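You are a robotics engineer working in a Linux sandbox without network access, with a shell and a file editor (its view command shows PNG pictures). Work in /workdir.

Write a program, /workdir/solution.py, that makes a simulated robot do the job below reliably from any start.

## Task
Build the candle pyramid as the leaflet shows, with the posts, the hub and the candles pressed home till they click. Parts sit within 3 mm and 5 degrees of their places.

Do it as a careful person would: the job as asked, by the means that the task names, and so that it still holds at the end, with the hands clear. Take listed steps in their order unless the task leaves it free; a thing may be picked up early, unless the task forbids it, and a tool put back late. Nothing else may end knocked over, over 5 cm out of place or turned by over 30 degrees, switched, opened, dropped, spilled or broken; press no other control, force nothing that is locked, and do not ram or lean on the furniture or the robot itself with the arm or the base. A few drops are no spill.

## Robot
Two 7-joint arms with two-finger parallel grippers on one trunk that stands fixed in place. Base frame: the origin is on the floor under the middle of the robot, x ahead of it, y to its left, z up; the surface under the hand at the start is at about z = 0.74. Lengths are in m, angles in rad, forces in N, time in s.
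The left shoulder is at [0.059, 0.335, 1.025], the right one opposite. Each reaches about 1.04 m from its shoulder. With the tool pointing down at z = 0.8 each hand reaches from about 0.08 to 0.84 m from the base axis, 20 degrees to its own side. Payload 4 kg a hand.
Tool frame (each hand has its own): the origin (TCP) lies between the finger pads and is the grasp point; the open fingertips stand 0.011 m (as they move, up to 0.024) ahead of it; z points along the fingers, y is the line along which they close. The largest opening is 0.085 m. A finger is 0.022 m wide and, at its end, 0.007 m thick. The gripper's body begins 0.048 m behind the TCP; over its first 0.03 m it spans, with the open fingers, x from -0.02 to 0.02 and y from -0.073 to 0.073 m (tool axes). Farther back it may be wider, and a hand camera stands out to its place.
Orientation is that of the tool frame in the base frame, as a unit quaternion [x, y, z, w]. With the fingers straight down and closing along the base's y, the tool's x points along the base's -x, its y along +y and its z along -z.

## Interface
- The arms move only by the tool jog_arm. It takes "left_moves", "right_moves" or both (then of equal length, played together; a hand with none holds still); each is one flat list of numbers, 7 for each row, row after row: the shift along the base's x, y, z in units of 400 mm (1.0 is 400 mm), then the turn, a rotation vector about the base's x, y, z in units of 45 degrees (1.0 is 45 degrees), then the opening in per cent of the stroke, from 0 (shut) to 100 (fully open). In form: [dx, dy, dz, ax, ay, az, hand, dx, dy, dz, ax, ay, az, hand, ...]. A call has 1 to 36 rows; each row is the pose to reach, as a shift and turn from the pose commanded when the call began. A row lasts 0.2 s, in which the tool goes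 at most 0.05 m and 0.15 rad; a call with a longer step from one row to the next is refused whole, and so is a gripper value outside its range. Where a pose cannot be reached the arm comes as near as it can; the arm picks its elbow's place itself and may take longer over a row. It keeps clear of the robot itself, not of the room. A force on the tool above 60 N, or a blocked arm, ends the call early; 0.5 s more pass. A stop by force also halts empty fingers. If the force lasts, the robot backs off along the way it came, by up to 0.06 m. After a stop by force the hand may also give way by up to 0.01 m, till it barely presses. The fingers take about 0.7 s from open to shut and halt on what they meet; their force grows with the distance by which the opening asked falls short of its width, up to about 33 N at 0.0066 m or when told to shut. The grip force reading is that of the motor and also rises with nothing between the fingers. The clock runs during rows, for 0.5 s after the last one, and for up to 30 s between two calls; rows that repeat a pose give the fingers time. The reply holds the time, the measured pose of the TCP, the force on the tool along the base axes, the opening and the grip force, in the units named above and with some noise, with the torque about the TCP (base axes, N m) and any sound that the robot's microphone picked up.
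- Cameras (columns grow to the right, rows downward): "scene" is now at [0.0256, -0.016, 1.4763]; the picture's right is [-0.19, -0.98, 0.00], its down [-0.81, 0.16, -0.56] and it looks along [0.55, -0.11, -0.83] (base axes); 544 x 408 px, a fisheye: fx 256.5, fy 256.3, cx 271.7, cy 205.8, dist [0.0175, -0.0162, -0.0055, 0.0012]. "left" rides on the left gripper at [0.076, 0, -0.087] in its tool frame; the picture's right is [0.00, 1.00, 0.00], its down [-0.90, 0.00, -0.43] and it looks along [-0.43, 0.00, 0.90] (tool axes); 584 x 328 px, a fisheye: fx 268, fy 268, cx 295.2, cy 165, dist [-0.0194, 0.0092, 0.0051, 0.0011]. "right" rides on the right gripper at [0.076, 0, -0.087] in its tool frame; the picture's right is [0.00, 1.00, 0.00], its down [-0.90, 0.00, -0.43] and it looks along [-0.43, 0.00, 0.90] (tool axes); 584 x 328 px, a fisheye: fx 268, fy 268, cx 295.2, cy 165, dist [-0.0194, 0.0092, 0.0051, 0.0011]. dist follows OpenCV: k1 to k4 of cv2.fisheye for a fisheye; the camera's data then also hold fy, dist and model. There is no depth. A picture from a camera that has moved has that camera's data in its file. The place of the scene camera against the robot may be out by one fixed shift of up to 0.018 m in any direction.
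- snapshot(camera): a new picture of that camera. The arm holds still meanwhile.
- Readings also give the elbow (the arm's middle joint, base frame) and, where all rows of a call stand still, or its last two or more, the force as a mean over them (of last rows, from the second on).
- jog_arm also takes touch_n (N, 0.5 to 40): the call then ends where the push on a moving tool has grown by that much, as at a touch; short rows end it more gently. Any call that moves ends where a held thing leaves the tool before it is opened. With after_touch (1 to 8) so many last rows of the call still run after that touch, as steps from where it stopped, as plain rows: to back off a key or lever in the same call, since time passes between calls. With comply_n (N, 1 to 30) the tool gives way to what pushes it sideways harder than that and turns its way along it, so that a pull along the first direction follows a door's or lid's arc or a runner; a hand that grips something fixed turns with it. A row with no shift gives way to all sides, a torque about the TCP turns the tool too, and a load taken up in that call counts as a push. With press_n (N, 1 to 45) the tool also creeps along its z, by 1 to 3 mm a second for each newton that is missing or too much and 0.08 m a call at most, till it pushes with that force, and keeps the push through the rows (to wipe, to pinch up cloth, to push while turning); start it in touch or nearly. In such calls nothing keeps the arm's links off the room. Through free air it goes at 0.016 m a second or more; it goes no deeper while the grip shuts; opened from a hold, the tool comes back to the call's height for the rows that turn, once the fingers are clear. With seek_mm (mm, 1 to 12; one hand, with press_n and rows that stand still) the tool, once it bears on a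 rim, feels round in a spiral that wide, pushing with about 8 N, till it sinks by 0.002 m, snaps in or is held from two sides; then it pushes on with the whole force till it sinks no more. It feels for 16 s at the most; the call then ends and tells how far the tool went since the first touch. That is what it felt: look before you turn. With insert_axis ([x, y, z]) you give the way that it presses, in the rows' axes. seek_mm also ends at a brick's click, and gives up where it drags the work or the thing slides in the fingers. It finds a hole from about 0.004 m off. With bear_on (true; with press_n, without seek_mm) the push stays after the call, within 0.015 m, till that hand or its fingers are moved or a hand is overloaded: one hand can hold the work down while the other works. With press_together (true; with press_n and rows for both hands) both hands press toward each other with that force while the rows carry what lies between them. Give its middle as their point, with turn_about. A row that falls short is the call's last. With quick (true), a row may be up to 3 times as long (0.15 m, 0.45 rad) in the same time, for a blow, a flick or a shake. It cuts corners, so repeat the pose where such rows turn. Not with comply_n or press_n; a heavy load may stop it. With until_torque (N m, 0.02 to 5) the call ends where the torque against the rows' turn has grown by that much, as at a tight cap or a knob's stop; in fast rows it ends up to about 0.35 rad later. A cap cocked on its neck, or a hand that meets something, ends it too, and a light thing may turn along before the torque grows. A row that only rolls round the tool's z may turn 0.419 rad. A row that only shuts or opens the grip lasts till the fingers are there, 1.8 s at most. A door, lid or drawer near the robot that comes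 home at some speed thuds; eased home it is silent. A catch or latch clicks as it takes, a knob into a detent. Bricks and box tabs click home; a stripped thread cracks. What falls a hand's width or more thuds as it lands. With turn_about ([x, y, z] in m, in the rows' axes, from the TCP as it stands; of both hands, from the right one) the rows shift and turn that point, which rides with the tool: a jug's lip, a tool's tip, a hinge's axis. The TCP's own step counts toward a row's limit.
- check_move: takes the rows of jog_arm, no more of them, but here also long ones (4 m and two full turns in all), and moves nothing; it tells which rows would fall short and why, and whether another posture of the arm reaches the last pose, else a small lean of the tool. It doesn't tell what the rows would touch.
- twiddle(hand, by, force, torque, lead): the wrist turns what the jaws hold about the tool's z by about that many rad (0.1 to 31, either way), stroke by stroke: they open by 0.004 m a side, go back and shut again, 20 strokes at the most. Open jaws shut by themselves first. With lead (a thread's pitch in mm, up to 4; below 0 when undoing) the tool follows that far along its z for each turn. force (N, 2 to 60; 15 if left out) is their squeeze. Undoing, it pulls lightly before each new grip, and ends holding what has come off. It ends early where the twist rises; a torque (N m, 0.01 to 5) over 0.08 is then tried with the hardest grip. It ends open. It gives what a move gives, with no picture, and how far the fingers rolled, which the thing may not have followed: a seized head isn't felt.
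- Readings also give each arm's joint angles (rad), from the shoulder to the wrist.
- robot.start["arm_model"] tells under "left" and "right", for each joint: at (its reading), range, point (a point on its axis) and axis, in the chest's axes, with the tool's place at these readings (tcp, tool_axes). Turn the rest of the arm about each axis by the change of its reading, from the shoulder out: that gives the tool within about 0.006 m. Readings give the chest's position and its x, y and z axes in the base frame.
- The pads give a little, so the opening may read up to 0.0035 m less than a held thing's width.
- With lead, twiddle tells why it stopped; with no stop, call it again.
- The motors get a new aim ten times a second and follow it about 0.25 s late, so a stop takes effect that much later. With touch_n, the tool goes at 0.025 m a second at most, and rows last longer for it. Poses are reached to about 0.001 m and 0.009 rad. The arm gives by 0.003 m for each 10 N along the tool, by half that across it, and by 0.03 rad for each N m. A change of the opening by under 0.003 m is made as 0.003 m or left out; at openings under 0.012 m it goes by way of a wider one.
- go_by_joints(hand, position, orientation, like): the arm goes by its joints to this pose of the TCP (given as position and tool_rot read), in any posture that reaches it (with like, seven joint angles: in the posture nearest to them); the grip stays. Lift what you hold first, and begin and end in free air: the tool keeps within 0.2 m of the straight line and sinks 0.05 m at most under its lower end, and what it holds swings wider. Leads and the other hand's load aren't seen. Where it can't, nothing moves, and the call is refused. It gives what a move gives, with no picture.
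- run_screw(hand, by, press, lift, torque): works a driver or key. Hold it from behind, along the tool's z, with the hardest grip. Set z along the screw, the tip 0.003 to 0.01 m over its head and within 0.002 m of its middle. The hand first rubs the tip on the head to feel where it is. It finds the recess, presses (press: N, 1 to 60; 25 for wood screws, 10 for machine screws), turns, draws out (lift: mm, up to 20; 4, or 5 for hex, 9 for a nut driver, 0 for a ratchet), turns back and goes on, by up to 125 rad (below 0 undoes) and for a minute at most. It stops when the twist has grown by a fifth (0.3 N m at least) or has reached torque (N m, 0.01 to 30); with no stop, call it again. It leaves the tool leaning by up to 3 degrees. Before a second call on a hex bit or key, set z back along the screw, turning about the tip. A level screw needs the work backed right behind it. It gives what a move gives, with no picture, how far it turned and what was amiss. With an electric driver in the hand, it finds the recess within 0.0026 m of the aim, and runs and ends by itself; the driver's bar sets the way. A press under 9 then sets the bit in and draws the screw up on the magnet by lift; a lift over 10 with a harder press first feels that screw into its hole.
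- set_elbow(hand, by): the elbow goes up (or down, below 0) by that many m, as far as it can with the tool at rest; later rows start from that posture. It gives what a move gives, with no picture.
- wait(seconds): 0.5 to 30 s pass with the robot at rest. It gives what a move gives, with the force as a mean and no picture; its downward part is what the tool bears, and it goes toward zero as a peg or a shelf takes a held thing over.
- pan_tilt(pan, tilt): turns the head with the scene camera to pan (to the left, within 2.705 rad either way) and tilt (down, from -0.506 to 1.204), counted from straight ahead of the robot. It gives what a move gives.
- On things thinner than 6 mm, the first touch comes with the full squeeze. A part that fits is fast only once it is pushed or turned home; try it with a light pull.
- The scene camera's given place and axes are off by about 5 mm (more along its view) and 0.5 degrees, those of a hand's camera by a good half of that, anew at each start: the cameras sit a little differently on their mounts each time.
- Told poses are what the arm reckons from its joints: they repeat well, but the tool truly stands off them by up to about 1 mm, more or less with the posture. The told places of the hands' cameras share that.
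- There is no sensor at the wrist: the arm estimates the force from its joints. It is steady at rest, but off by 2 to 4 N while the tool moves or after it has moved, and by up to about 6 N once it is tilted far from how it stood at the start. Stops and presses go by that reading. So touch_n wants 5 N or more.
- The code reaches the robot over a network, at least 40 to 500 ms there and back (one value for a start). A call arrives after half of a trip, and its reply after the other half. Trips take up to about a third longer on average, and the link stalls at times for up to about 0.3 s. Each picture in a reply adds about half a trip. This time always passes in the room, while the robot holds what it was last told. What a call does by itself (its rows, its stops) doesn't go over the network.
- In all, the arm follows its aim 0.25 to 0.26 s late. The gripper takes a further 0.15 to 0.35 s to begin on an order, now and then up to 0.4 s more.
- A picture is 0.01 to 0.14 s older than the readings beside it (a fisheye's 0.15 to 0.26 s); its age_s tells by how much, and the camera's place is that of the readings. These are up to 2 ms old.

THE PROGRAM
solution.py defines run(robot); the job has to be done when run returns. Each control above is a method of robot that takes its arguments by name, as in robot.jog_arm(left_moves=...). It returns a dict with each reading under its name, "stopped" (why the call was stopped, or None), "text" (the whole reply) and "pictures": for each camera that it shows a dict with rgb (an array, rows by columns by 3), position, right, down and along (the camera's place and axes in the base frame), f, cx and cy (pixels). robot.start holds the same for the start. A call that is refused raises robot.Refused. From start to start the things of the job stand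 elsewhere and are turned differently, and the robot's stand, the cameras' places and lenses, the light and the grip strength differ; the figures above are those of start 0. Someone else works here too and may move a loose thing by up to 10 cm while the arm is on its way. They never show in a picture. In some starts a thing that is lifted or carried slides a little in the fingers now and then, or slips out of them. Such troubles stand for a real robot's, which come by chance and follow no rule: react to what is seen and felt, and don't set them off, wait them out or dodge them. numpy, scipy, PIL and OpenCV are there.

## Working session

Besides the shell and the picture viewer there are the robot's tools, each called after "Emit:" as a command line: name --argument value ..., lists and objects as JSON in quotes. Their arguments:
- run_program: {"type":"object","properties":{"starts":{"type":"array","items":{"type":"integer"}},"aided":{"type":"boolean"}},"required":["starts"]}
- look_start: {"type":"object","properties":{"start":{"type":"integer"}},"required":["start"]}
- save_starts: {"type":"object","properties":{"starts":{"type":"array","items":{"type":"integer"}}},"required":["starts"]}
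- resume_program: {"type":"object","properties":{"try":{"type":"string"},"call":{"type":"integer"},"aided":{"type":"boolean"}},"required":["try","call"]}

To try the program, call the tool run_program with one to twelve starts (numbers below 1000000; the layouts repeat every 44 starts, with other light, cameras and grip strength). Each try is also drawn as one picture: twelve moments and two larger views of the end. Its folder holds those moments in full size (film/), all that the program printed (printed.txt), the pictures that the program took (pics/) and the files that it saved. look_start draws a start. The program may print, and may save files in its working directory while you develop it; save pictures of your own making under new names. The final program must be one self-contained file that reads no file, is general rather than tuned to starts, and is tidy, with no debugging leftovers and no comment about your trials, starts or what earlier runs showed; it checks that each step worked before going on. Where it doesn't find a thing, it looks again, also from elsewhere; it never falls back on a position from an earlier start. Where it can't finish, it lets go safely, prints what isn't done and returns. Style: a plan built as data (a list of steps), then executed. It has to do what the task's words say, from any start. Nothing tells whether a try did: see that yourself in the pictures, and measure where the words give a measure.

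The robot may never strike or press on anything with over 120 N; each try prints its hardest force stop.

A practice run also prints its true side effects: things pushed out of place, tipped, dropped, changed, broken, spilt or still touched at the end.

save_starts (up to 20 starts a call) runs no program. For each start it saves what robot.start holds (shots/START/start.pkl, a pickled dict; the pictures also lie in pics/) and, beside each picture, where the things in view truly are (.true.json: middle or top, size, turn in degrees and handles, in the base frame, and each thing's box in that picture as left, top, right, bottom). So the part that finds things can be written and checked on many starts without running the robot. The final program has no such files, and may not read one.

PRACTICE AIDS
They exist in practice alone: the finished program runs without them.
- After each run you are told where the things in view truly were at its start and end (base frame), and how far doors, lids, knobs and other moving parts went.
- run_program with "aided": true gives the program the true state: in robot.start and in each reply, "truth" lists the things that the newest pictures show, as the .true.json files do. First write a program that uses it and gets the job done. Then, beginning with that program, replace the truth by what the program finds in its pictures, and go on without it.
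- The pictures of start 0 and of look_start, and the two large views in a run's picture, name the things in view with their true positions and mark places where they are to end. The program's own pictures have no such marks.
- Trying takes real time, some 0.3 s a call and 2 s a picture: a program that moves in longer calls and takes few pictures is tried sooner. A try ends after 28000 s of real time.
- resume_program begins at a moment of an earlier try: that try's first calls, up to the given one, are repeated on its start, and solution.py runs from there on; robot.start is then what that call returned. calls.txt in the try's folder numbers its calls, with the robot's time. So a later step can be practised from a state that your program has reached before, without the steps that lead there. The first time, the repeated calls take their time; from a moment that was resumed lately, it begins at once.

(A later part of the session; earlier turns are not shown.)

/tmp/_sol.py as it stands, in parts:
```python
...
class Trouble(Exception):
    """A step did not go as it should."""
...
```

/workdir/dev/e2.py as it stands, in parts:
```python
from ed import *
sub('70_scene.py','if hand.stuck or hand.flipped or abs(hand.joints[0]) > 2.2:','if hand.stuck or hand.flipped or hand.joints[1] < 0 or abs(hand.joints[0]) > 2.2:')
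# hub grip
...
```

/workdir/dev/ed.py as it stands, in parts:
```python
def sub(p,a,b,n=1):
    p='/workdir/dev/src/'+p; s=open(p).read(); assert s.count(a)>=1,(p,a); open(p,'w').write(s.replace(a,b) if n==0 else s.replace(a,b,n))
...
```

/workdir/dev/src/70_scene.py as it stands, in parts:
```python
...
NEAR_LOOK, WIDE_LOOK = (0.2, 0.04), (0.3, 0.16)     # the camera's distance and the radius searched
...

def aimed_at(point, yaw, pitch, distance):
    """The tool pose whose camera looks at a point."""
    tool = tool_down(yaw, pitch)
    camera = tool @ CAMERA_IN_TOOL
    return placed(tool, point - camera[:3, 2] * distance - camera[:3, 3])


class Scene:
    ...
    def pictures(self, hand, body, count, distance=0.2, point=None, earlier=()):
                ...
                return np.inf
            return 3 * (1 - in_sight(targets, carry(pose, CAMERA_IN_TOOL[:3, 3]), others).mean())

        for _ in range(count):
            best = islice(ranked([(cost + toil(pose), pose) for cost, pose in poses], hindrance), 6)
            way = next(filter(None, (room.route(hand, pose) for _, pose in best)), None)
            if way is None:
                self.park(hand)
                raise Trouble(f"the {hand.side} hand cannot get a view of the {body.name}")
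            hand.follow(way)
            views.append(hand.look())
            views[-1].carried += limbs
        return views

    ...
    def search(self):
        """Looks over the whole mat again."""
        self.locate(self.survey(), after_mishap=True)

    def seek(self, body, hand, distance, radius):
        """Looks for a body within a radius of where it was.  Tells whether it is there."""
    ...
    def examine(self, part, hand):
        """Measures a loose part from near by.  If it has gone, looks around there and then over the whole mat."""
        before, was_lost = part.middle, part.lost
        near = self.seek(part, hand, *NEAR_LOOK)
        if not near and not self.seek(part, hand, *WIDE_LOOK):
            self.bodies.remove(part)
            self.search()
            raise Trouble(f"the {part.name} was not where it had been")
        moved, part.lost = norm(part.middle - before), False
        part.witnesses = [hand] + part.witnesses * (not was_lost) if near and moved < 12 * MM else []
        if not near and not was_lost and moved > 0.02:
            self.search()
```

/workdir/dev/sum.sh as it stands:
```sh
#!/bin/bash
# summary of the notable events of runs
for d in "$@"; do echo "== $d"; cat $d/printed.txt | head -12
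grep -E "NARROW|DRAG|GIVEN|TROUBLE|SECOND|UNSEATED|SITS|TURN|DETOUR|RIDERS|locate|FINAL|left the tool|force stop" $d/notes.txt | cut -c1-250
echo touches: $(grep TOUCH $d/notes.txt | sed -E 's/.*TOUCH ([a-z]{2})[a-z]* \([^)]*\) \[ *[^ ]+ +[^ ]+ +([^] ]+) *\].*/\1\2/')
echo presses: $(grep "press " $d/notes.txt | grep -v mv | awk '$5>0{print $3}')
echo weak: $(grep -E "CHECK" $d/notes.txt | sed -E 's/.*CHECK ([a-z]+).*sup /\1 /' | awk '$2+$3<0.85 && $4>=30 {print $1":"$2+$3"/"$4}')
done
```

```bash
cd /workdir/dev; python3 - <<'E'
from ed import *
sub('70_scene.py','''        before, was_lost = part.middle, part.lost
        near = self.seek(part, hand, *NEAR_LOOK)
        if not near and not self.seek(part, hand, *WIDE_LOOK):
            self.bodies.remove(part)
            self.search()
            raise Trouble(f"the {part.name} was not where it had been")
''','''        before, was_lost = part.middle, part.lost
        try:
            near = self.seek(part, hand, *NEAR_LOOK)
            there = near or self.seek(part, hand, *WIDE_LOOK)
        except NoView:
            near = there = False
        if not there:
            self.bodies.remove(part)
            self.search()
            raise Trouble(f"the {part.name} was not to be seen where it had been")
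''')
sub('70_scene.py','''raise Trouble(f"the {hand.side} hand cannot get a view''','''raise NoView(f"the {hand.side} hand cannot get a view''')
sub('70_scene.py','''def aimed_at(''','''class NoView(Trouble):
    """A hand finds no place from which to look at something."""


def aimed_at(''')
E
for s in 13 33 14 8 9; do ./sum.sh ../runs/028_start$s; done
```

```text
== ../runs/028_start13
Mishap: the post was not where it had been
Mishap: the left hand did not get there (out of reach)
Mishap: the left hand did not get there (out of reach)
Mishap: the left hand did not get there (out of reach)
[735|1183|142] locate leaflet 1 [(1.75, 0)]
[735|1185|144] locate long rack 1 [(1.48, 0)]
[735|1194|147] locate rack 3 [(1.24, 1), (0.99, 0), (0.9, 1)]
[735|1208|154] locate beam 1 [(1.44, 0)]
[735|1214|158] locate hub 1 [(1.59, 0)]
[735|1236|169] locate post 1 [(1.03, 0)]
[735|1239|172] locate candle 4 [(1.68, 1), (1.68, 1), (1.59, 1), (1.6, 1)]
[735|1286|197] locate vane 6 [(1.67, 32), (1.55, 33), (1.54, 33), (1.51, 32), (1.22, 1), (1.21, 1)]
[735|1286|197] TROUBLE the post was not where it had been
[1589|2261|300] TROUBLE the left hand did not get there (out of reach)
[1717|2388|323] TROUBLE the left hand did not get there (out of reach)
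[1844|2524|343] TROUBLE the left hand did not get there (out of reach)
[2016|2704|372] SECOND vane [-0.1 -0.2  1.8][-0.8  0.3  0.4] sup 0.58 0.23 41
[2057|2750|374] SECOND vane [ 0.3 -1.4  0.1][ 0.1 -0.4 -0. ] sup 0.77 0.31 42
[2216|2930|426] TURN 1.04 vane right 90.00 of 90.00
[2395|3118|458] FINAL base:759/0 beam:905/0 candle:803/0 hub:956/0 post:834/0 post:834/0 snowman:805/0 spindle:849/0 tree:804/0 tree:804/0 vane:956/3 vane:956/3 vane:956/3 vane:956/3 vane:957/3 vane:957/3
touches: sp0.5 tr-0.5 tr-2.4 sn-2. po12.3 po2.9 po1.6 be0.7 ca1.2 ca0.7 ca2.1 ca1.9 hu0. va12. va-1. va1.1 va0.3 va-0.6 va1.1 va-0.4
presses: 17 17 17 17 17 22
weak:
== ../runs/028_start33
Mishap: the fingers missed the vane
[1216|1744|176] RIDERS spindle 3 [(2, 0), (2, -3), (2, 3)]
[1509|2074|214] DETOUR 4.07 left 11.80 [ 377.7 -231.9  755.5][-81.5   4.2   5.3] [441.2 125.1 753. ][120.   11.  -29.5]
[1541|2112|225] DETOUR 5.49 right 16.70 [ 613.3 -217.1  752.9][ -5.1  10.8 -30.8] [385.1 138.8 753. ][ 30.   11.  -29.5]
[1576|2136|225] TROUBLE the fingers missed the vane
[1660|2223|243] DETOUR 5.53 right 16.70 [ 619.2 -201.2  752.8][-12.6  10.8 -30.1] [385.1 138.8 753. ][ 30.   11.  -29.5]
[1784|2355|260] DRAG vane right [ 388.6 -248.8  790.3][ -0.   0. 160.] [-35.   0.   0.]
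[1827|2410|271] DETOUR 9.53 right 11.80 [ 338.6 -236.3  754.2][-83.6   0.8 165.9] [440.3 124.  752.8][120.   0. 167.]
[1857|2458|282] DETOUR 9.51 right 11.80 [ 338.  -236.2  752.8][-83.3  -0.1 166.7] [440.3 124.  752.8][120.   0. 167.]
[1929|2536|295] DETOUR 9.05 left 6.80 [440.6 123.5 752.9][119.6  -0.1 166.4] [456.4 141.1 753.6][150.  -7. -88.]
[1995|2602|305] DETOUR 8.74 left 11.80 [456.7 143.9 746.4][146.8  -5.6 -76. ] [441.4 125.  757.7][120.    9.5 -34. ]
[2175|2792|341] FINAL base:759/0 beam:905/0 candle:803/0 hub:956/0 post:834/0 post:834/0 snowman:805/0 spindle:849/0 tree:804/0 tree:804/0 vane:956/3 vane:956/3 vane:956/3 vane:956/3 vane:957/3 vane:957/3
touches: sp1.1 tr0.1 tr-1.6 sn-3.1 po2.7 po2.5 be0.4 ca0.1 ca0.4 ca2.9 ca2.8 hu0.1 va0.2 va-0.7 va0.1 va-0. va-0.3 va0.1
presses: 22 17 17 17 17 17 17
weak:
== ../runs/028_start14
Mishap: the fingers missed the vane
[486|871|112] TURN 2.27 spindle right 90.00 of 90.00
[1054|1523|164] SECOND candle [-0.2  0.4  0.3][-0.5 -0.3 -0. ] sup 0.62 0.44 77
[1183|1698|193] SECOND candle [-0.1 -0.2  0.1][-0.5  0.1  0. ] sup 0.70 0.43 77
[1494|2092|236] TURN 2.95 hub right 30.00 of 30.00
[1688|2302|268] TURN 3.11 vane left -60.00 of -60.00
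[1830|2466|295] DETOUR 6.17 right 16.70 [ 677.6 -450.2  753.2][-99.8  10.8 -29.5] [525.1  98.8 753. ][ 30.   11.  -29.5]
[1856|2523|308] DETOUR 6.00 right 16.70 [ 677.6 -450.4  752.7][-100.1   10.4  -30.7] [525.1  98.8 753. ][ 30.   11.  -29.5]
[1884|2540|308] TROUBLE the fingers missed the vane
[1943|2615|329] DETOUR 8.82 right 11.80 [ 707.9 -457.4  746.4][-112.    -5.5  -75.9] [519.   99.  753.1][  0.    9.5 -34. ]
[1981|2654|341] DETOUR 8.77 right 11.80 [ 708.1 -457.9  746.5][-112.1   -5.5  -75.8] [519.   99.  753.1][  0.    9.5 -34. ]
[2066|2742|358] TURN 1.62 vane right 60.00 of 60.00
[2187|2860|371] DETOUR 10.04 right 11.80 [ 824.8 -486.8  763.2][ 81.   10.5 151.4] [559.6  58.7 752.8][ 90.   0. 167.]
[2320|2987|395] RIDERS hub 6 [(4, 7), (5, 8), (5, -52), (4, -53), (4, 67), (5, 68), (5, -112), (4, 127), (4, -113), (5, 128), (5, -172), (4, -173)]
[2320|2988|395] FINAL base:759/0 beam:905/0 candle:803/0 candle:803/0 hub:956/0 post:834/0 post:834/0 snowman:805/0 spindle:849/0 tree:804/0 tree:804/0 vane:956/3 vane:956/3 vane:957/3 vane:957/3 vane:957/3 vane:957/3
touches: sp0.3 tr-1.5 tr-0.5 sn-0.7 po1.4 po12.3 po1.9 be0.6 ca1.2 ca0.9 ca10.1 ca1.9 ca9.4 ca1.4 hu-0.6 va-0.3 va0.3 va0.3 va-0.1 va0.8 va-0.9
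presses: 12 17 17 22 12 17 17
weak:
== ../runs/028_start8
Mishap: the right hand did not get there (stopped in row 5 (right hand): the held thing left the tool; the commanded pose is now the measured one)
[89|222|24] locate spindle 1 [(0.82, 0)]
[1199|1828|202] TURN 1.21 beam right 60.00 of 60.00
[1383|1997|211] SECOND candle [0.1 1.2 2. ][-1.9  0.4  0. ] sup 0.69 0.49 63
[1440|2057|212] TURN 1.20 beam right -60.54 of -60.54
[1568|2180|220] SECOND hub [-0.4 -0.2  0.2][-1.2  0.8 -0.3] sup 0.80 0.63 208
[1622|2242|224] RIDERS spindle 3 [(1, 0), (1, -2), (1, 2), (1, -118), (1, 117), (1, -120), (1, -123)]
[2023|2715|293] DETOUR 11.77 right 16.70 [ 656.  -383.5  752.8][-98.3  10.9 -29.4] [495.8  40.3 753. ][150.   11.  -29.5]
[2055|2758|313] DETOUR 10.30 right 16.70 [ 656.1 -384.3  753.4][-98.7  10.8 -30.3] [495.8  40.3 753. ][150.   11.  -29.5]
[2101|2797|320]    mv r 24 [ 548.7 -193.9 1031. ] err [ 105.4 -190.9    1.5][   7.  -12. -124.] w 0.00 F [-0.2  0.5 -0.2] q [ 0.5  0.4  0.3  1.4 -0.1  1.2  0.2]  stopped in row 5 (right hand): the held thing left the tool; the commanded  heard: thud
[2132|2834|331] TROUBLE the right hand did not get there (stopped in row 5 (right hand): the held thing left the tool; the commanded pose is now the measured one)
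[2173|2865|334] RIDERS spindle 3 [(2, 1), (2, -1), (3, 4)]
[2223|2946|378] DETOUR 15.27 right 11.80 [ 774.6 -314.9  746.8][178.5 -17.  -84. ] [424.   79.6 761.7][-30.    9.5 -34. ]
[2275|3003|400] DETOUR 6.39 right 16.70 [ 773.2 -240.9  752.4][-104.1    9.8  -31.2] [495.8  40.3 753. ][150.   11.  -29.5]
[2316|3059|428] DETOUR 6.30 right 16.70 [ 772.9 -241.1  752.3][-104.    10.1  -30.2] [495.8  40.3 753. ][150.   11.  -29.5]
[2433|3238|518] TURN 1.44 vane right -60.00 of -60.00
[2634|3420|539] FINAL base:759/0 beam:905/0 candle:803/0 hub:956/0 post:834/0 post:834/0 snowman:806/0 spindle:849/0 tree:804/0 tree:804/0 vane:956/3 vane:956/3 vane:956/3 vane:956/3 vane:957/3 vane:957/3
touches: sp2.8 tr-0.7 tr-1. sn-1.6 po13.7 po2.3 po1.5 be-0.2 ca10.4 ca1.7 ca8.8 ca0.4 ca1.5 ca10.1 ca8.4 ca9.7 ca2.6 hu-0. va0. va17. va2.8 va-0.2 va-0.6 va0.1 va0.4
presses: 17 12 17 17 17 17 17
weak: snowman:0.82/232
== ../runs/028_start9
Mishap: the right hand did not get there (stopped in row 4 (right hand): the held thing left the tool; the commanded pose is now the measured one)
[470|893|111] SECOND tree [ 0.2  0.1 -0.4][-0.4  0.9  0. ] sup 0.69 0.20 106
[901|1337|146]    mv r 24 [454.5  -2.  840.4] err [-112.4   28.3  -93.4][-30.7  -0.2 103.8] w 0.00 F [-1.3  0.5 -1.6] q [ 0.5  0.8 -0.4  1.4  0.4  1.1  0.4]  stopped in row 4 (right hand): the held thing left the tool; the commanded 
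[923|1362|150] TROUBLE the right hand did not get there (stopped in row 4 (right hand): the held thing left the tool; the commanded pose is now the measured one)
[1330|1893|226] TURN 3.13 beam right -120.00 of -120.00
[1515|2068|234] SECOND candle [ 0.1  0.1 -0.1][-0.   0.1 -0. ] sup 0.74 0.44 64
[1554|2113|235] TURN 2.67 beam right 120.36 of 120.36
[1869|2455|272] TURN 1.80 vane right 30.00 of 30.00
[2010|2623|301] TURN 2.14 vane right 60.00 of 60.00
[2124|2751|322] DETOUR 5.73 right 16.70 [ 717.1 -294.2  752.9][-37.9  10.4 -31. ] [465.1 158.8 753. ][ 30.   11.  -29.5]
[2158|2786|333] DETOUR 5.73 right 16.70 [ 717.2 -294.3  752.4][-38.1  10.4 -31. ] [465.1 158.8 753. ][ 30.   11.  -29.5]
[2286|2938|376] DETOUR 9.09 right 16.70 [ 699.5 -119.9  752.6][-27.7  10.5 -30.8] [534.9 201.2 753. ][-150.    11.   -29.5]
[2418|3089|423] TURN 2.11 vane left 80.00 of 120.00
[2470|3147|431] TURN 1.69 vane right 30.00 of 30.00
[2610|3270|440] FINAL base:759/0 beam:905/0 candle:803/0 hub:956/0 post:834/0 post:834/0 snowman:805/0 spindle:849/0 tree:804/0 tree:804/0 vane:956/3 vane:956/4 vane:956/4 vane:957/3 vane:957/3 vane:957/3
touches: sp-0.5 tr4.2 tr6. tr0.7 tr0.4 sn-2. po2.2 po1.5 be0.1 ca1.4 ca2.5 ca2.1 ca11.9 ca9.8 ca2.4 hu0.9 va1. va0.7 va12.3 va-0.2 va0.5 va-0.2 va0.5
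presses: 17 22 22 22 22 22 17
weak:
```

```bash
cd /workdir/dev; cat src/50_hand.py src/60_room.py
```

```text
# ---------------------------------------------------------------- arms

UPPER_ARM, FOREARM, WRIST_TO_TCP, FULL_REACH = 0.42, 0.314, 0.3095, 0.72
SHOULDER = np.array([0.059, 0.335, 0])     # the left one, from the chest
CAMERA_IN_TOOL = frame((0.075, 0, -0.086), (-0.349, -0.349, 1.542))


def wrist_of(pose):
    return pose[:3, 3] - pose[:3, 2] * WRIST_TO_TCP


def line(start, end, step=0.04, turn_step=0.12, winding=0):
    """Poses from start to end; the tool's heading makes so many extra full turns on the way."""
    def split(pose):
        tilt = np.cross(-UP, pose[:3, 2])
        tilt = unit(tilt) * np.arctan2(norm(tilt), -pose[2, 2])
        return tilt, heading(frame(rotvec=-tilt) @ pose @ spin(np.pi, 1))
    (tilt0, yaw0), (tilt1, yaw1) = split(start), split(end)
    shift, yaw = end[:3, 3] - start[:3, 3], wrap(yaw1 - yaw0) + 2 * np.pi * winding
    count = int(np.ceil(max(norm(shift) / step, (abs(yaw) + norm(tilt1 - tilt0)) / turn_step, 1)))
    return [frame(start[:3, 3] + shift * t, tilt0 + (tilt1 - tilt0) * t) @ tool_down(yaw0 + yaw * t)
            for t in np.arange(1, count + 1) / count]


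class Hand:
    """One arm with its gripper and its camera."""

    def __init__(self, robot, side):
        self.robot, self.side = robot, side
        self.sign = 1 if side == "left" else -1
        self.shoulder = robot.start["chest position"] + SHOULDER * (1, self.sign, 1)
        self.home = placed(tool_down(self.sign * 60 * DEG), (0.36, self.sign * 0.56, 1.1))
        self.mount_error = np.eye(4)
        self.grip = FULL_OPENING
        self.load = None
        self.clicks = 0
        self.stuck = False      # a joint has come to its end
        self.read(robot.start)

    def read(self, reply):
        def mine(name):
            return np.array(reply[f"{self.side}_{name}"])
        self.pose = frame(mine("position"), Rotation.from_quat(mine("tool_rot")).as_rotvec())
        self.opening, self.force = float(mine("opening")), mine("ft_force")
        self.joints, self.elbow = mine("joint angles"), mine("elbow")
        self.flipped = self.joints[5] < -0.2    # the wrist is bent the other way round
        self.roll = self.posture(self.pose)[3] if self.flipped else np.pi - self.sign * self.joints[6]
        heard = reply["text"].partition("heard")[2]
        self.clicks += "snap" in heard or "click" in heard
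        return reply

    def fingers(self):
        return Body("fingers", finger_shape(round(self.opening / MM)), self.pose)

    def limbs(self):
        wrist = wrist_of(self.pose)
        toward = Rotation.align_vectors([self.elbow - wrist], [UP])[0].as_rotvec()
        return [self.fingers(), Body("wrist", wrist_shape(), self.pose), Body("arm", forearm_shape(), frame(wrist, toward))]

    def imagined(self, pose, opening, load=None):
        """This hand as it would be at another pose."""
        ghost = copy.copy(self)
        ghost.pose, ghost.roll, ghost.load = pose, self.posture(pose)[3], load
        ghost.grip = ghost.opening = opening
        return ghost

    def rows(self, poses):
        return [float(number) for pose in poses
                for number in (*(pose[:3, 3] - self.pose[:3, 3]) / 0.4, *turn_between(self.pose, pose) / (45 * DEG),
                               np.clip(100 * self.grip / FULL_OPENING, 0, 100))]

    def call(self, control, **arguments):
        try:
            return self.read(control(**arguments))
        except self.robot.Refused as refusal:
            raise Trouble(f"the {self.side} arm refused: {refusal}") from None

    def play(self, poses, **options):
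        reply = self.call(self.robot.jog_arm, **{f"{self.side}_moves": self.rows(poses)}, **options)
        dev_move(self, poses, options, reply)  #DEV
        return reply

    def follow(self, poses, **options):
        """Goes through the poses and comes to rest at the last."""
        poses = list(poses) + [poses[-1]] * 2
        while poses:
            some, poses = poses[:24], poses[24:]
            stopped = self.play(some, **options)["stopped"]
            distance, angle = gap(self.pose, some[-1])
            if stopped or distance > 6 * MM or angle > 2.5 * DEG:
                self.stuck = not stopped
                raise Trouble(f"the {self.side} hand did not get there ({stopped or 'out of reach'})")

    def glide(self, pose, step=0.02, **options):
        self.follow(line(self.pose, pose, step), **options)

        self.grip = opening
        self.play([self.pose] * 2)

    def straighten(self):
        """Goes home from high in the air, into the posture that the reach is reckoned for."""
        high, self.stuck = self.home[:3, 3] + UP * 0.03, False
        like = [-0.64, 0.2, 0, 1.4, 0, 1.5, self.sign * (np.pi - self.posture(self.home)[3])]
        for share in (0, 0.3, 0.6):
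            start = self.pose[:3, 3] + (high - self.pose[:3, 3]) * (share, share, 1)
            self.play(line(self.pose, placed(self.pose, start), 0.03))
            with suppress(Trouble):
                return self.call(self.robot.go_by_joints, hand=self.side, position=high.tolist(), like=like,
                                 orientation=Rotation.from_matrix(self.home[:3, :3]).as_quat().tolist())
        raise Trouble(f"the {self.side} arm finds no way home")

    def raise_elbow(self):
        sag = self.posture(self.pose)[1][2] - self.elbow[2]
        if sag > 0.02:
            self.call(self.robot.set_elbow, hand=self.side, by=float(sag))
            note("elbow", sag, self.posture(self.pose)[1][2] - self.elbow[2])  #DEV

    def look(self):
        reply = self.robot.snapshot(camera=self.side)
        DEV["truth"] = reply.get("truth")  #DEV
        picture = reply["pictures"][self.side]
        view = View(picture, self, [self.fingers()])
        dev_view(view, picture)  #DEV
        return view

    def posture(self, pose):
        """With the elbow up: the arm's stretch, the elbow, the wrist's bend and its roll (0 to a full turn)."""
        wrist = wrist_of(pose)
        stretch, way = norm(wrist - self.shoulder), unit(wrist - self.shoulder)
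        cosine = np.clip((UPPER_ARM ** 2 + stretch ** 2 - FOREARM ** 2) / (2 * UPPER_ARM * stretch), -1, 1)
        elbow = self.shoulder + UPPER_ARM * (cosine * way + np.sqrt(1 - cosine ** 2) * unit(UP - way * way[2]))
        x, y, z = unit(wrist - elbow) @ pose[:3, :3]
        return stretch, elbow, np.arccos(z), np.arctan2(-y, -x) % (2 * np.pi)

    def strain(self, pose):
        """How near a pose is to the arm's limits; 1 or more is out of reach."""
        stretch, _, bend, roll = self.posture(pose)
        ahead = wrist_of(pose)[0] - self.shoulder[0]
        margins = ((FULL_REACH - stretch) / 0.08, (stretch - 0.31) / 0.06, (ahead - 0.05) / 0.1,
                   (1.98 - bend) / 0.25, (bend - 0.3) / 0.3, (min(roll, 2 * np.pi - roll) - 0.4) / 0.5)
        return max(1 - min(margins), 0)

    def effort(self, pose, *others):
        """A cost for working at a pose and at others close by."""
        strain = self.strain(pose) if pose[2, 2] < -0.25 else 1
        strain = max(strain, *map(self.strain, others)) if strain < 1 else 1
        if strain >= 1:
            return np.inf
        return (4 * strain ** 2 + 0.5 * np.arccos(np.clip(-pose[2, 2], -1, 1)) + norm(pose[:2, 3] - self.shoulder[:2])
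                + 0.1 * abs(self.posture(pose)[3] - np.pi))

    def reaches(self, pose):
        stretch, _, bend, _ = self.posture(pose)
        return 0.29 < stretch < FULL_REACH + 8 * MM and 0.22 < bend < 2.02

    def can_follow(self, poses):
        """Whether the arm reaches the poses without winding its wrist to the stop."""
        rolls = np.unwrap([self.roll] + [self.posture(pose)[3] for pose in [self.pose] + poses])[1:]
        wound = np.abs(rolls - np.pi)
        return wound.max() < max(np.pi - 0.3, wound[0] + 0.05) and wound[-1] < np.pi and all(map(self.reaches, poses))


# ---------------------------------------------------------------- keeping clear

WIDE_BERTH = 22 * MM    # the room that a travelling hand leaves to things, where it can


@lru_cache(maxsize=None)
def hand_hull(opening_mm):
    """The planes of the hand's blocks, ten to a block and the two pads first, and its corners."""
    fingers, wrist = finger_shape(opening_mm), wrist_shape()
    blocks = fingers.blocks[0:4:2] + fingers.blocks[1:4:2] + fingers.blocks[4:] + wrist.blocks
    planes = np.vstack([np.resize(planes, (10, 4)) for planes in blocks]) * (1, 1, 1, -1)
    return planes.astype(np.float32), np.vstack([fingers.corners, wrist.corners])


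class Room:
    """The things that a hand has to keep clear of."""

    def __init__(self, bodies, floor):
        points = np.vstack([body.points() for body in bodies])
        self.columns = np.ascontiguousarray(level(points, 1).T, np.float32)
        self.tree = cKDTree(points)
        self.floor = floor

    def clearance(self, pose, opening):
        """The room left at the finger pads, at the rest of the hand, and above the table."""
        planes, corners = hand_hull(round(opening / MM))
        local = inverse(pose).astype(np.float32) @ self.columns
        near = local[:, (np.abs(local[0] - 0.01) < 0.115) & (np.abs(local[1]) < 0.1) & (local[2] < 0.05) & (local[2] > -0.39)]
        gaps = (planes @ near).reshape(len(planes) // 10, 10, -1).max(1).min(1, initial=0.05)
        return gaps[:2].min(), gaps[2:].min(), (corners @ pose[2, :3]).min() + pose[2, 3] - self.floor

    def crowding(self, pose, opening):
        """A cost for how tightly the hand stands at its work."""
        pads, rest, table = self.clearance(pose, opening)
        if pads < 1 * MM or rest < 4 * MM or table < 0.5 * MM:
            return np.inf
        return 2 * max(1 - pads / (6 * MM), 0) ** 2 + 3 * max(1 - rest / (25 * MM), 0) ** 2

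    def worst(self, poses, opening):
        cost = 0
        for pose in poses:
            cost = max(cost, self.crowding(pose, opening)) if np.isfinite(cost) else cost
        return cost

    def leeway(self, hand, pose):
        """The least room left around a hand and its load."""
        least = min(self.clearance(pose, hand.grip if hand.load is None else hand.opening))
        if hand.load is None:
            return least
        points = carry(pose @ hand.load.local, hand.load.shape.skin[::2])
        nearest = self.tree.query(points, distance_upper_bound=0.05)[0].min() - 2 * MM
        return min(least, nearest, points[:, 2].min() - self.floor)

    def route(self, hand, goal, margin=WIDE_BERTH):
        """Poses that take a hand to a goal, over and around what stands in the way; None if there are none."""
        start = hand.pose
        ends = [(end, self.leeway(hand, end) - 2 * MM) for end in (start, goal)]

        def is_clear(poses):
            for pose in poses[2::3] + poses[1::3] + poses[::3]:
                allowed = [room + 0.1 * norm(pose[:2, 3] - end[:2, 3]) + 0.005 * gap(pose, end)[1] for end, room in ends]
                if self.leeway(hand, pose) < min(margin, *allowed):
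                    return False
            return True

        def exits(end):
            inward, tilt = unit((hand.shoulder - end[:3, 3]) * (1, 1, 0)), np.cross(-UP, end[:3, 2])
            across = np.cross(UP, inward)
            shifts = [0 * UP, -unit(end[:3, 2] * (1, 1, 0)) * 0.06, inward * 0.07, inward * 0.17]
            tilts = [0 * UP, -0.7 * tilt]
            if margin < WIDE_BERTH:
                shifts += [inward * -0.05]
            if margin < WIDE_BERTH or hand.posture(end)[0] > FULL_REACH - 0.06:
                shifts += [across * 0.08, across * -0.08]
                tilts += [across * 0.2, across * 0.45]
            poses = [frame(end[:3, 3] + shift + UP * rise, tilt) @ placed(end, 0 * UP)
                     for rise, shift, tilt in product((0, 0.04, 0.09, 0.15, 0.22, 0.3), shifts, tilts)]
            return [pose for pose in poses if hand.reaches(pose) or gap(pose, end)[0] + gap(pose, end)[1] < MM]

        ups, overs = exits(start), exits(goal)
        can_leave = lru_cache(None)(lambda i: is_clear(line(start, ups[i], 0.012)))
        can_enter = lru_cache(None)(lambda j: is_clear(line(overs[j], goal, 0.012)))
        lengths = [(norm(np.diff([p[:3, 3] for p in (start, up, over, goal)], axis=0)) @ (1, 1.3, 1), i, j)
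                   for i, up in enumerate(ups) for j, over in enumerate(overs)]
        for _, i, j in sorted(lengths):
            if can_leave(i) and can_enter(j):
                up, over = ups[i], overs[j]
                for winding in (0, 1, -1):
                    way = line(start, up, 0.03) + [up] + line(up, over, winding=winding) + [over] + line(over, goal, 0.03)
                    if hand.can_follow(way):
                        if is_clear(line(up, over, 0.02, 0.1, winding)):
                            return way
                        break
        return None
```

```bash
cd /workdir/dev; awk -F'[][|]' '$2>=1500 && $2<1990' ../runs/028_start13/notes.txt | grep -v -E "TRUTH|CHECK|track" | cut -c1-230 | grep -n -B9 -A3 "TROUBLE" | head -80;  awk -F'[][|]' '$2>=1500 && $2<1990' ../runs/028_start13/notes.txt | grep PLAN
```

```text
30-[1555|2221|289]    mv l 7 [ 326.8 -333.5  827.4] err [ 0.   1.1 -0. ][0.1 0.  0.2] w 19.90 F [-0.5  1.   1.4] q [ 1.   1.  -0.5  1.2  1.   0.9  2. ]  
31-[1561|2226|289]    mv l 24 [ 360.  -344.7  838.1] err [ 0.2 -0.1 -0.5][ 0.4  0.1 -0.1] w 19.90 F [-1.5  1.1  0.4] q [ 1.   1.  -0.3  1.   0.2  0.8  0.3]  
32-[1562|2226|289]    mv l 5 [ 361.8 -345.5  839.5] err [ 0.5 -0.4  0.4][0.1 0.1 0.1] w 19.90 F [-1.1  0.4  0.4] q [ 1.   1.  -0.3  1.   0.2  0.8  0.2]  
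33-[1568|2231|289]    mv l 24 [ 371.8 -320.7  829.1] err [-0.5  0.1  0.2][ 0.4 -0.  -0. ] w 19.90 F [-3.2  0.7  1.3] q [ 1.1  1.   0.1  1.1 -0.5  0.8 -1.8]  
34-[1570|2232|289]    mv l 7 [ 373.5 -317.8  827.2] err [-0.2 -0.4 -0.2][-0.1 -0.1 -0.2] w 19.90 F [-1.6 -0.8  1. ] q [ 1.1  1.   0.2  1.1 -0.6  0.8 -2. ]  
35-[1570|2249|299] examine vane ('[ 1.2 -1.   0.6][ 0.1  0.2 -0. ]', 32, 0.86, 0.68)
36-[1570|2250|300] PLAN vane 4.05 left [ 356.9 -392.4  774.2][ -87.1  -20.3 -147.9] [481.7  59.  984.1][ -84.5  -11.5 -179.9] 25.80
37-[1587|2259|300]    mv l 24 [ 339.7 -361.3  820.2] err [ 0.4  0.4 -0.2][-0.   0.1 -0. ] w 25.90 F [-0.9  0.7  1.3] q [ 1.4  1.   0.2  1.2  0.2  0.6 -0.8]  
38-[1589|2261|300]    mv l 12 [ 329.  -375.   818.5] err [2.1 2.7 0.6][-3.9  3.3  5.1] w 25.90 F [0.1 0.6 0.7] q [ 1.5  1.   0.2  1.1  0.5  0.7 -0.5]   left hand out of reach, approached as far as the arm can: row 8 (row 8: the arm w
39:[1589|2261|300] TROUBLE the left hand did not get there (out of reach)
40-[1593|2263|300]    mv l 15 [ 328.5 -375.3 1100.3] err [-0.5 -0.3  0.3][-0.1  0.1  0.1] w 25.90 F [-0.4 -0.2  0.5] q [ 1.4  0.9  0.1  0.5  0.4  1.3 -0.1]  
41-[1594|2263|300]    mv l 1 [ 328.7 -374.9 1130.3] err [0.2 0.4 0.3][-0.1 -0.1  0.1] w 25.90 F [-0.3  0.1  1.3] q [ 1.4  0.9  0.1  0.4  0.4  1.5 -0. ]  
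42-[1607|2272|300]    mv l 20 [ 389.9   19.4 1028.2] err [ 0.3 -0.1  0.2][-0.1  0.4  0.3] w 25.90 F [-0.7  0.3  0. ] q [ 0.3  0.4 -0.7  1.6  0.4  1.2  2. ]  
--
60-[1685|2346|314]    mv l 7 [ 328.1 -334.1  828.6] err [0.4 0.4 0.1][-0.1 -0.2 -0. ] w 25.90 F [-1.2  0.6  0.6] q [ 1.   1.  -0.6  1.2  1.   0.9  2. ]  
61-[1690|2351|314]    mv l 24 [ 360.2 -344.5  840.2] err [-0.5  0.1  0.6][-0.1  0.2  0.2] w 25.90 F [-1.3  0.8 -0.4] q [ 1.   1.  -0.3  1.   0.3  0.8  0.2]  
62-[1692|2352|314]    mv l 5 [ 362.6 -344.7  839.3] err [ 0.4  0.4 -0.8][-0.1 -0.1 -0.1] w 25.90 F [-1.3  0.2  0.1] q [ 1.   1.  -0.3  1.   0.2  0.8  0.2]  
63-[1698|2356|314]    mv l 24 [ 373.  -321.5  830.8] err [-0.2 -0.8  1. ][0.3 0.1 0.1] w 25.90 F [-2.1  0.9  0.2] q [ 1.   1.   0.1  1.1 -0.5  0.8 -1.8]  
64-[1700|2358|314]    mv l 7 [ 375.1 -317.3  827.7] err [ 0.5  0.1 -0.8][-0.1 -0.1 -0.4] w 25.90 F [-2.1  0.9  0.4] q [ 1.   1.   0.1  1.1 -0.6  0.8 -2. ]  
65-[1700|2374|322] examine vane ('[ 0.2 -0.9 -1. ][ 0.7  0.4 -0.4]', 32, 0.85, 0.65)
66-[1700|2378|323] PLAN vane 4.11 left [ 355.9 -391.8  775.5][ -87.1  -20.1 -147.7] [482.2  59.3 986.8][-84.4 -11.3 179.8] 33.80
67-[1715|2386|323]    mv l 24 [ 338.5 -361.6  821.8] err [-0.4 -0.3  0.3][-0.1  0.3  0.2] w 34.10 F [-1.  -0.2  0.8] q [ 1.4  1.   0.2  1.1  0.3  0.6 -0.9]  
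68-[1717|2388|323]    mv l 12 [ 327.8 -374.2  819.6] err [2.1 3.1 0.4][-4.2  3.7  5.3] w 34.10 F [-0.3  0.1  0.5] q [ 1.5  1.   0.2  1.1  0.5  0.7 -0.5]   left hand out of reach, approached as far as the arm can: row 8 (row 8: the ar
69:[1717|2388|323] TROUBLE the left hand did not get there (out of reach)
70-[1721|2390|323]    mv l 15 [ 328.1 -373.7 1099.9] err [ 0.3  0.5 -0.1][-0. -0. -0.] w 34.10 F [-0.7  1.1  0.6] q [ 1.4  0.9  0.1  0.6  0.4  1.3 -0.1]  
71-[1722|2391|323]    mv l 2 [ 328.1 -373.7 1129.3] err [ 0.   0.  -0.7][-0.   0.   0.2] w 34.10 F [-0.4  0.4  0.2] q [ 1.4  0.9  0.1  0.4  0.4  1.5 -0. ]  
72-[1736|2400|323]    mv l 20 [ 389.8   18.5 1028.1] err [-0.1 -0.9  0.2][ 0.   0.  -0.1] w 34.10 F [-0.7  0.2  0.5] q [ 0.3  0.4 -0.7  1.6  0.4  1.2  2. ]  
--
90-[1812|2474|334]    mv l 7 [ 327.5 -334.1  827.9] err [-0.   0.4 -0.4][ 0.2  0.2 -0.1] w 34.10 F [-0.2 -0.3  0.9] q [ 1.   1.  -0.6  1.2  1.   0.9  2. ]  
91-[1817|2478|334]    mv l 24 [ 360.8 -344.8  839.9] err [ 0.2 -0.2  0.4][ 0.4 -0.2  0. ] w 34.10 F [-1.9  1.2  0.5] q [ 1.   1.  -0.3  1.   0.3  0.8  0.2]  
92-[1820|2480|334]    mv l 5 [ 361.9 -345.4  839. ] err [-0.2 -0.4 -1. ][-0.1  0.1  0.1] w 34.10 F [-1.8  1.3  0.7] q [ 1.   1.  -0.3  1.   0.2  0.8  0.2]  
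93-[1825|2484|334]    mv l 24 [ 372.2 -320.8  829.7] err [-0.8 -0.1  0.1][-0.1 -0.1 -0.2] w 34.10 F [-1.8  0.4 -0.2] q [ 1.   1.   0.1  1.1 -0.5  0.8 -1.8]  
94-[1827|2486|334]    mv l 7 [ 374.7 -317.3  828.3] err [ 0.2  0.1 -0. ][-0.1 -0.2  0.1] w 34.10 F [-2.3  0.2  0.6] q [ 1.1  1.   0.1  1.1 -0.6  0.8 -2. ]  
95-[1827|2511|342] examine vane ('[ 0.2 -0.9 -0.6][ 0.6  0.4 -0.6]', 32, 0.82, 0.66)
96-[1827|2514|343] PLAN vane 4.79 left [ 358.1 -392.7  772.7][ -87.2  -20.3 -147.7] [482.3  58.2 983.1][-84.3 -10.8 179.8] 19.80
97-[1842|2523|343]    mv l 24 [ 340.2 -361.9  819.2] err [-0.2 -0.1 -0.3][ 0.2 -0.3  0.1] w 19.90 F [-0.6  0.3  0.7] q [ 1.4  1.   0.2  1.1  0.3  0.6 -0.9]  
98-[1844|2524|343]    mv l 12 [ 329.9 -375.7  816.7] err [2.  2.3 0.5][-4.   3.6  5. ] w 19.90 F [1.  0.  0.4] q [ 1.5  1.   0.2  1.1  0.5  0.7 -0.5]   left hand out of reach, approached as far as the arm can: row 8 (row 8: the arm w
99:[1844|2524|343] TROUBLE the left hand did not get there (out of reach)
100-[1848|2527|343]    mv l 15 [ 330.2 -374.9 1100.2] err [0.3 0.8 0.2][-0.   0.   0.2] w 19.90 F [ 0.1  0.8 -0.4] q [ 1.4  0.9  0.1  0.5  0.4  1.3 -0.1]  
101-[1848|2528|343]    mv l 1 [ 329.8 -375.3 1129. ] err [-0.4 -0.4 -1. ][ 0.1  0.2 -0.1] w 19.90 F [ 0.3 -0.4  0.1] q [ 1.4  0.9  0.1  0.4  0.4  1.5 -0. ]  
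102-[1862|2536|343]    mv l 20 [ 389.2   18.9 1027.3] err [-0.6 -0.3 -0.5][0.3 0.2 0. ] w 19.90 F [-1.2  0.3  0.1] q [ 0.3  0.4 -0.7  1.6  0.4  1.2  2. ]  
[1542|2213|289] PLAN vane 4.15 left [ 355.6 -391.4  773.5][ -87.1  -20.4 -147.7] [481.7  59.  984.1][ -84.5  -11.5 -179.9] 25.80
[1570|2250|300] PLAN vane 4.05 left [ 356.9 -392.4  774.2][ -87.1  -20.3 -147.9] [481.7  59.  984.1][ -84.5  -11.5 -179.9] 25.80
[1656|2328|313] PLAN vane 4.27 left [ 355.4 -390.7  776.2][ -86.8  -20.8 -147.3] [482.2  59.3 986.8][-84.4 -11.3 179.8] 33.80
[1700|2378|323] PLAN vane 4.11 left [ 355.9 -391.8  775.5][ -87.1  -20.1 -147.7] [482.2  59.3 986.8][-84.4 -11.3 179.8] 33.80
[1784|2456|334] PLAN vane 4.95 left [ 357.6 -391.7  773. ][ -86.7  -20.9 -147.2] [482.3  58.2 983.1][-84.3 -10.8 179.8] 19.80
[1827|2514|343] PLAN vane 4.79 left [ 358.1 -392.7  772.7][ -87.2  -20.3 -147.7] [482.3  58.2 983.1][-84.3 -10.8 179.8] 19.80
[1910|2597|358] PLAN vane 4.93 left [ 356.6 -388.7  772.9][ -94.5  -30.8 -143.9] [482.   61.2 983.3][-83.9 -23.  179.4] 25.80
[1957|2646|369] PLAN vane 4.59 left [ 356.3 -388.7  774.4][ -94.3  -30.1 -145. ] [481.9  62.  985.2][-83.9 -23.  179.4] 33.80
```

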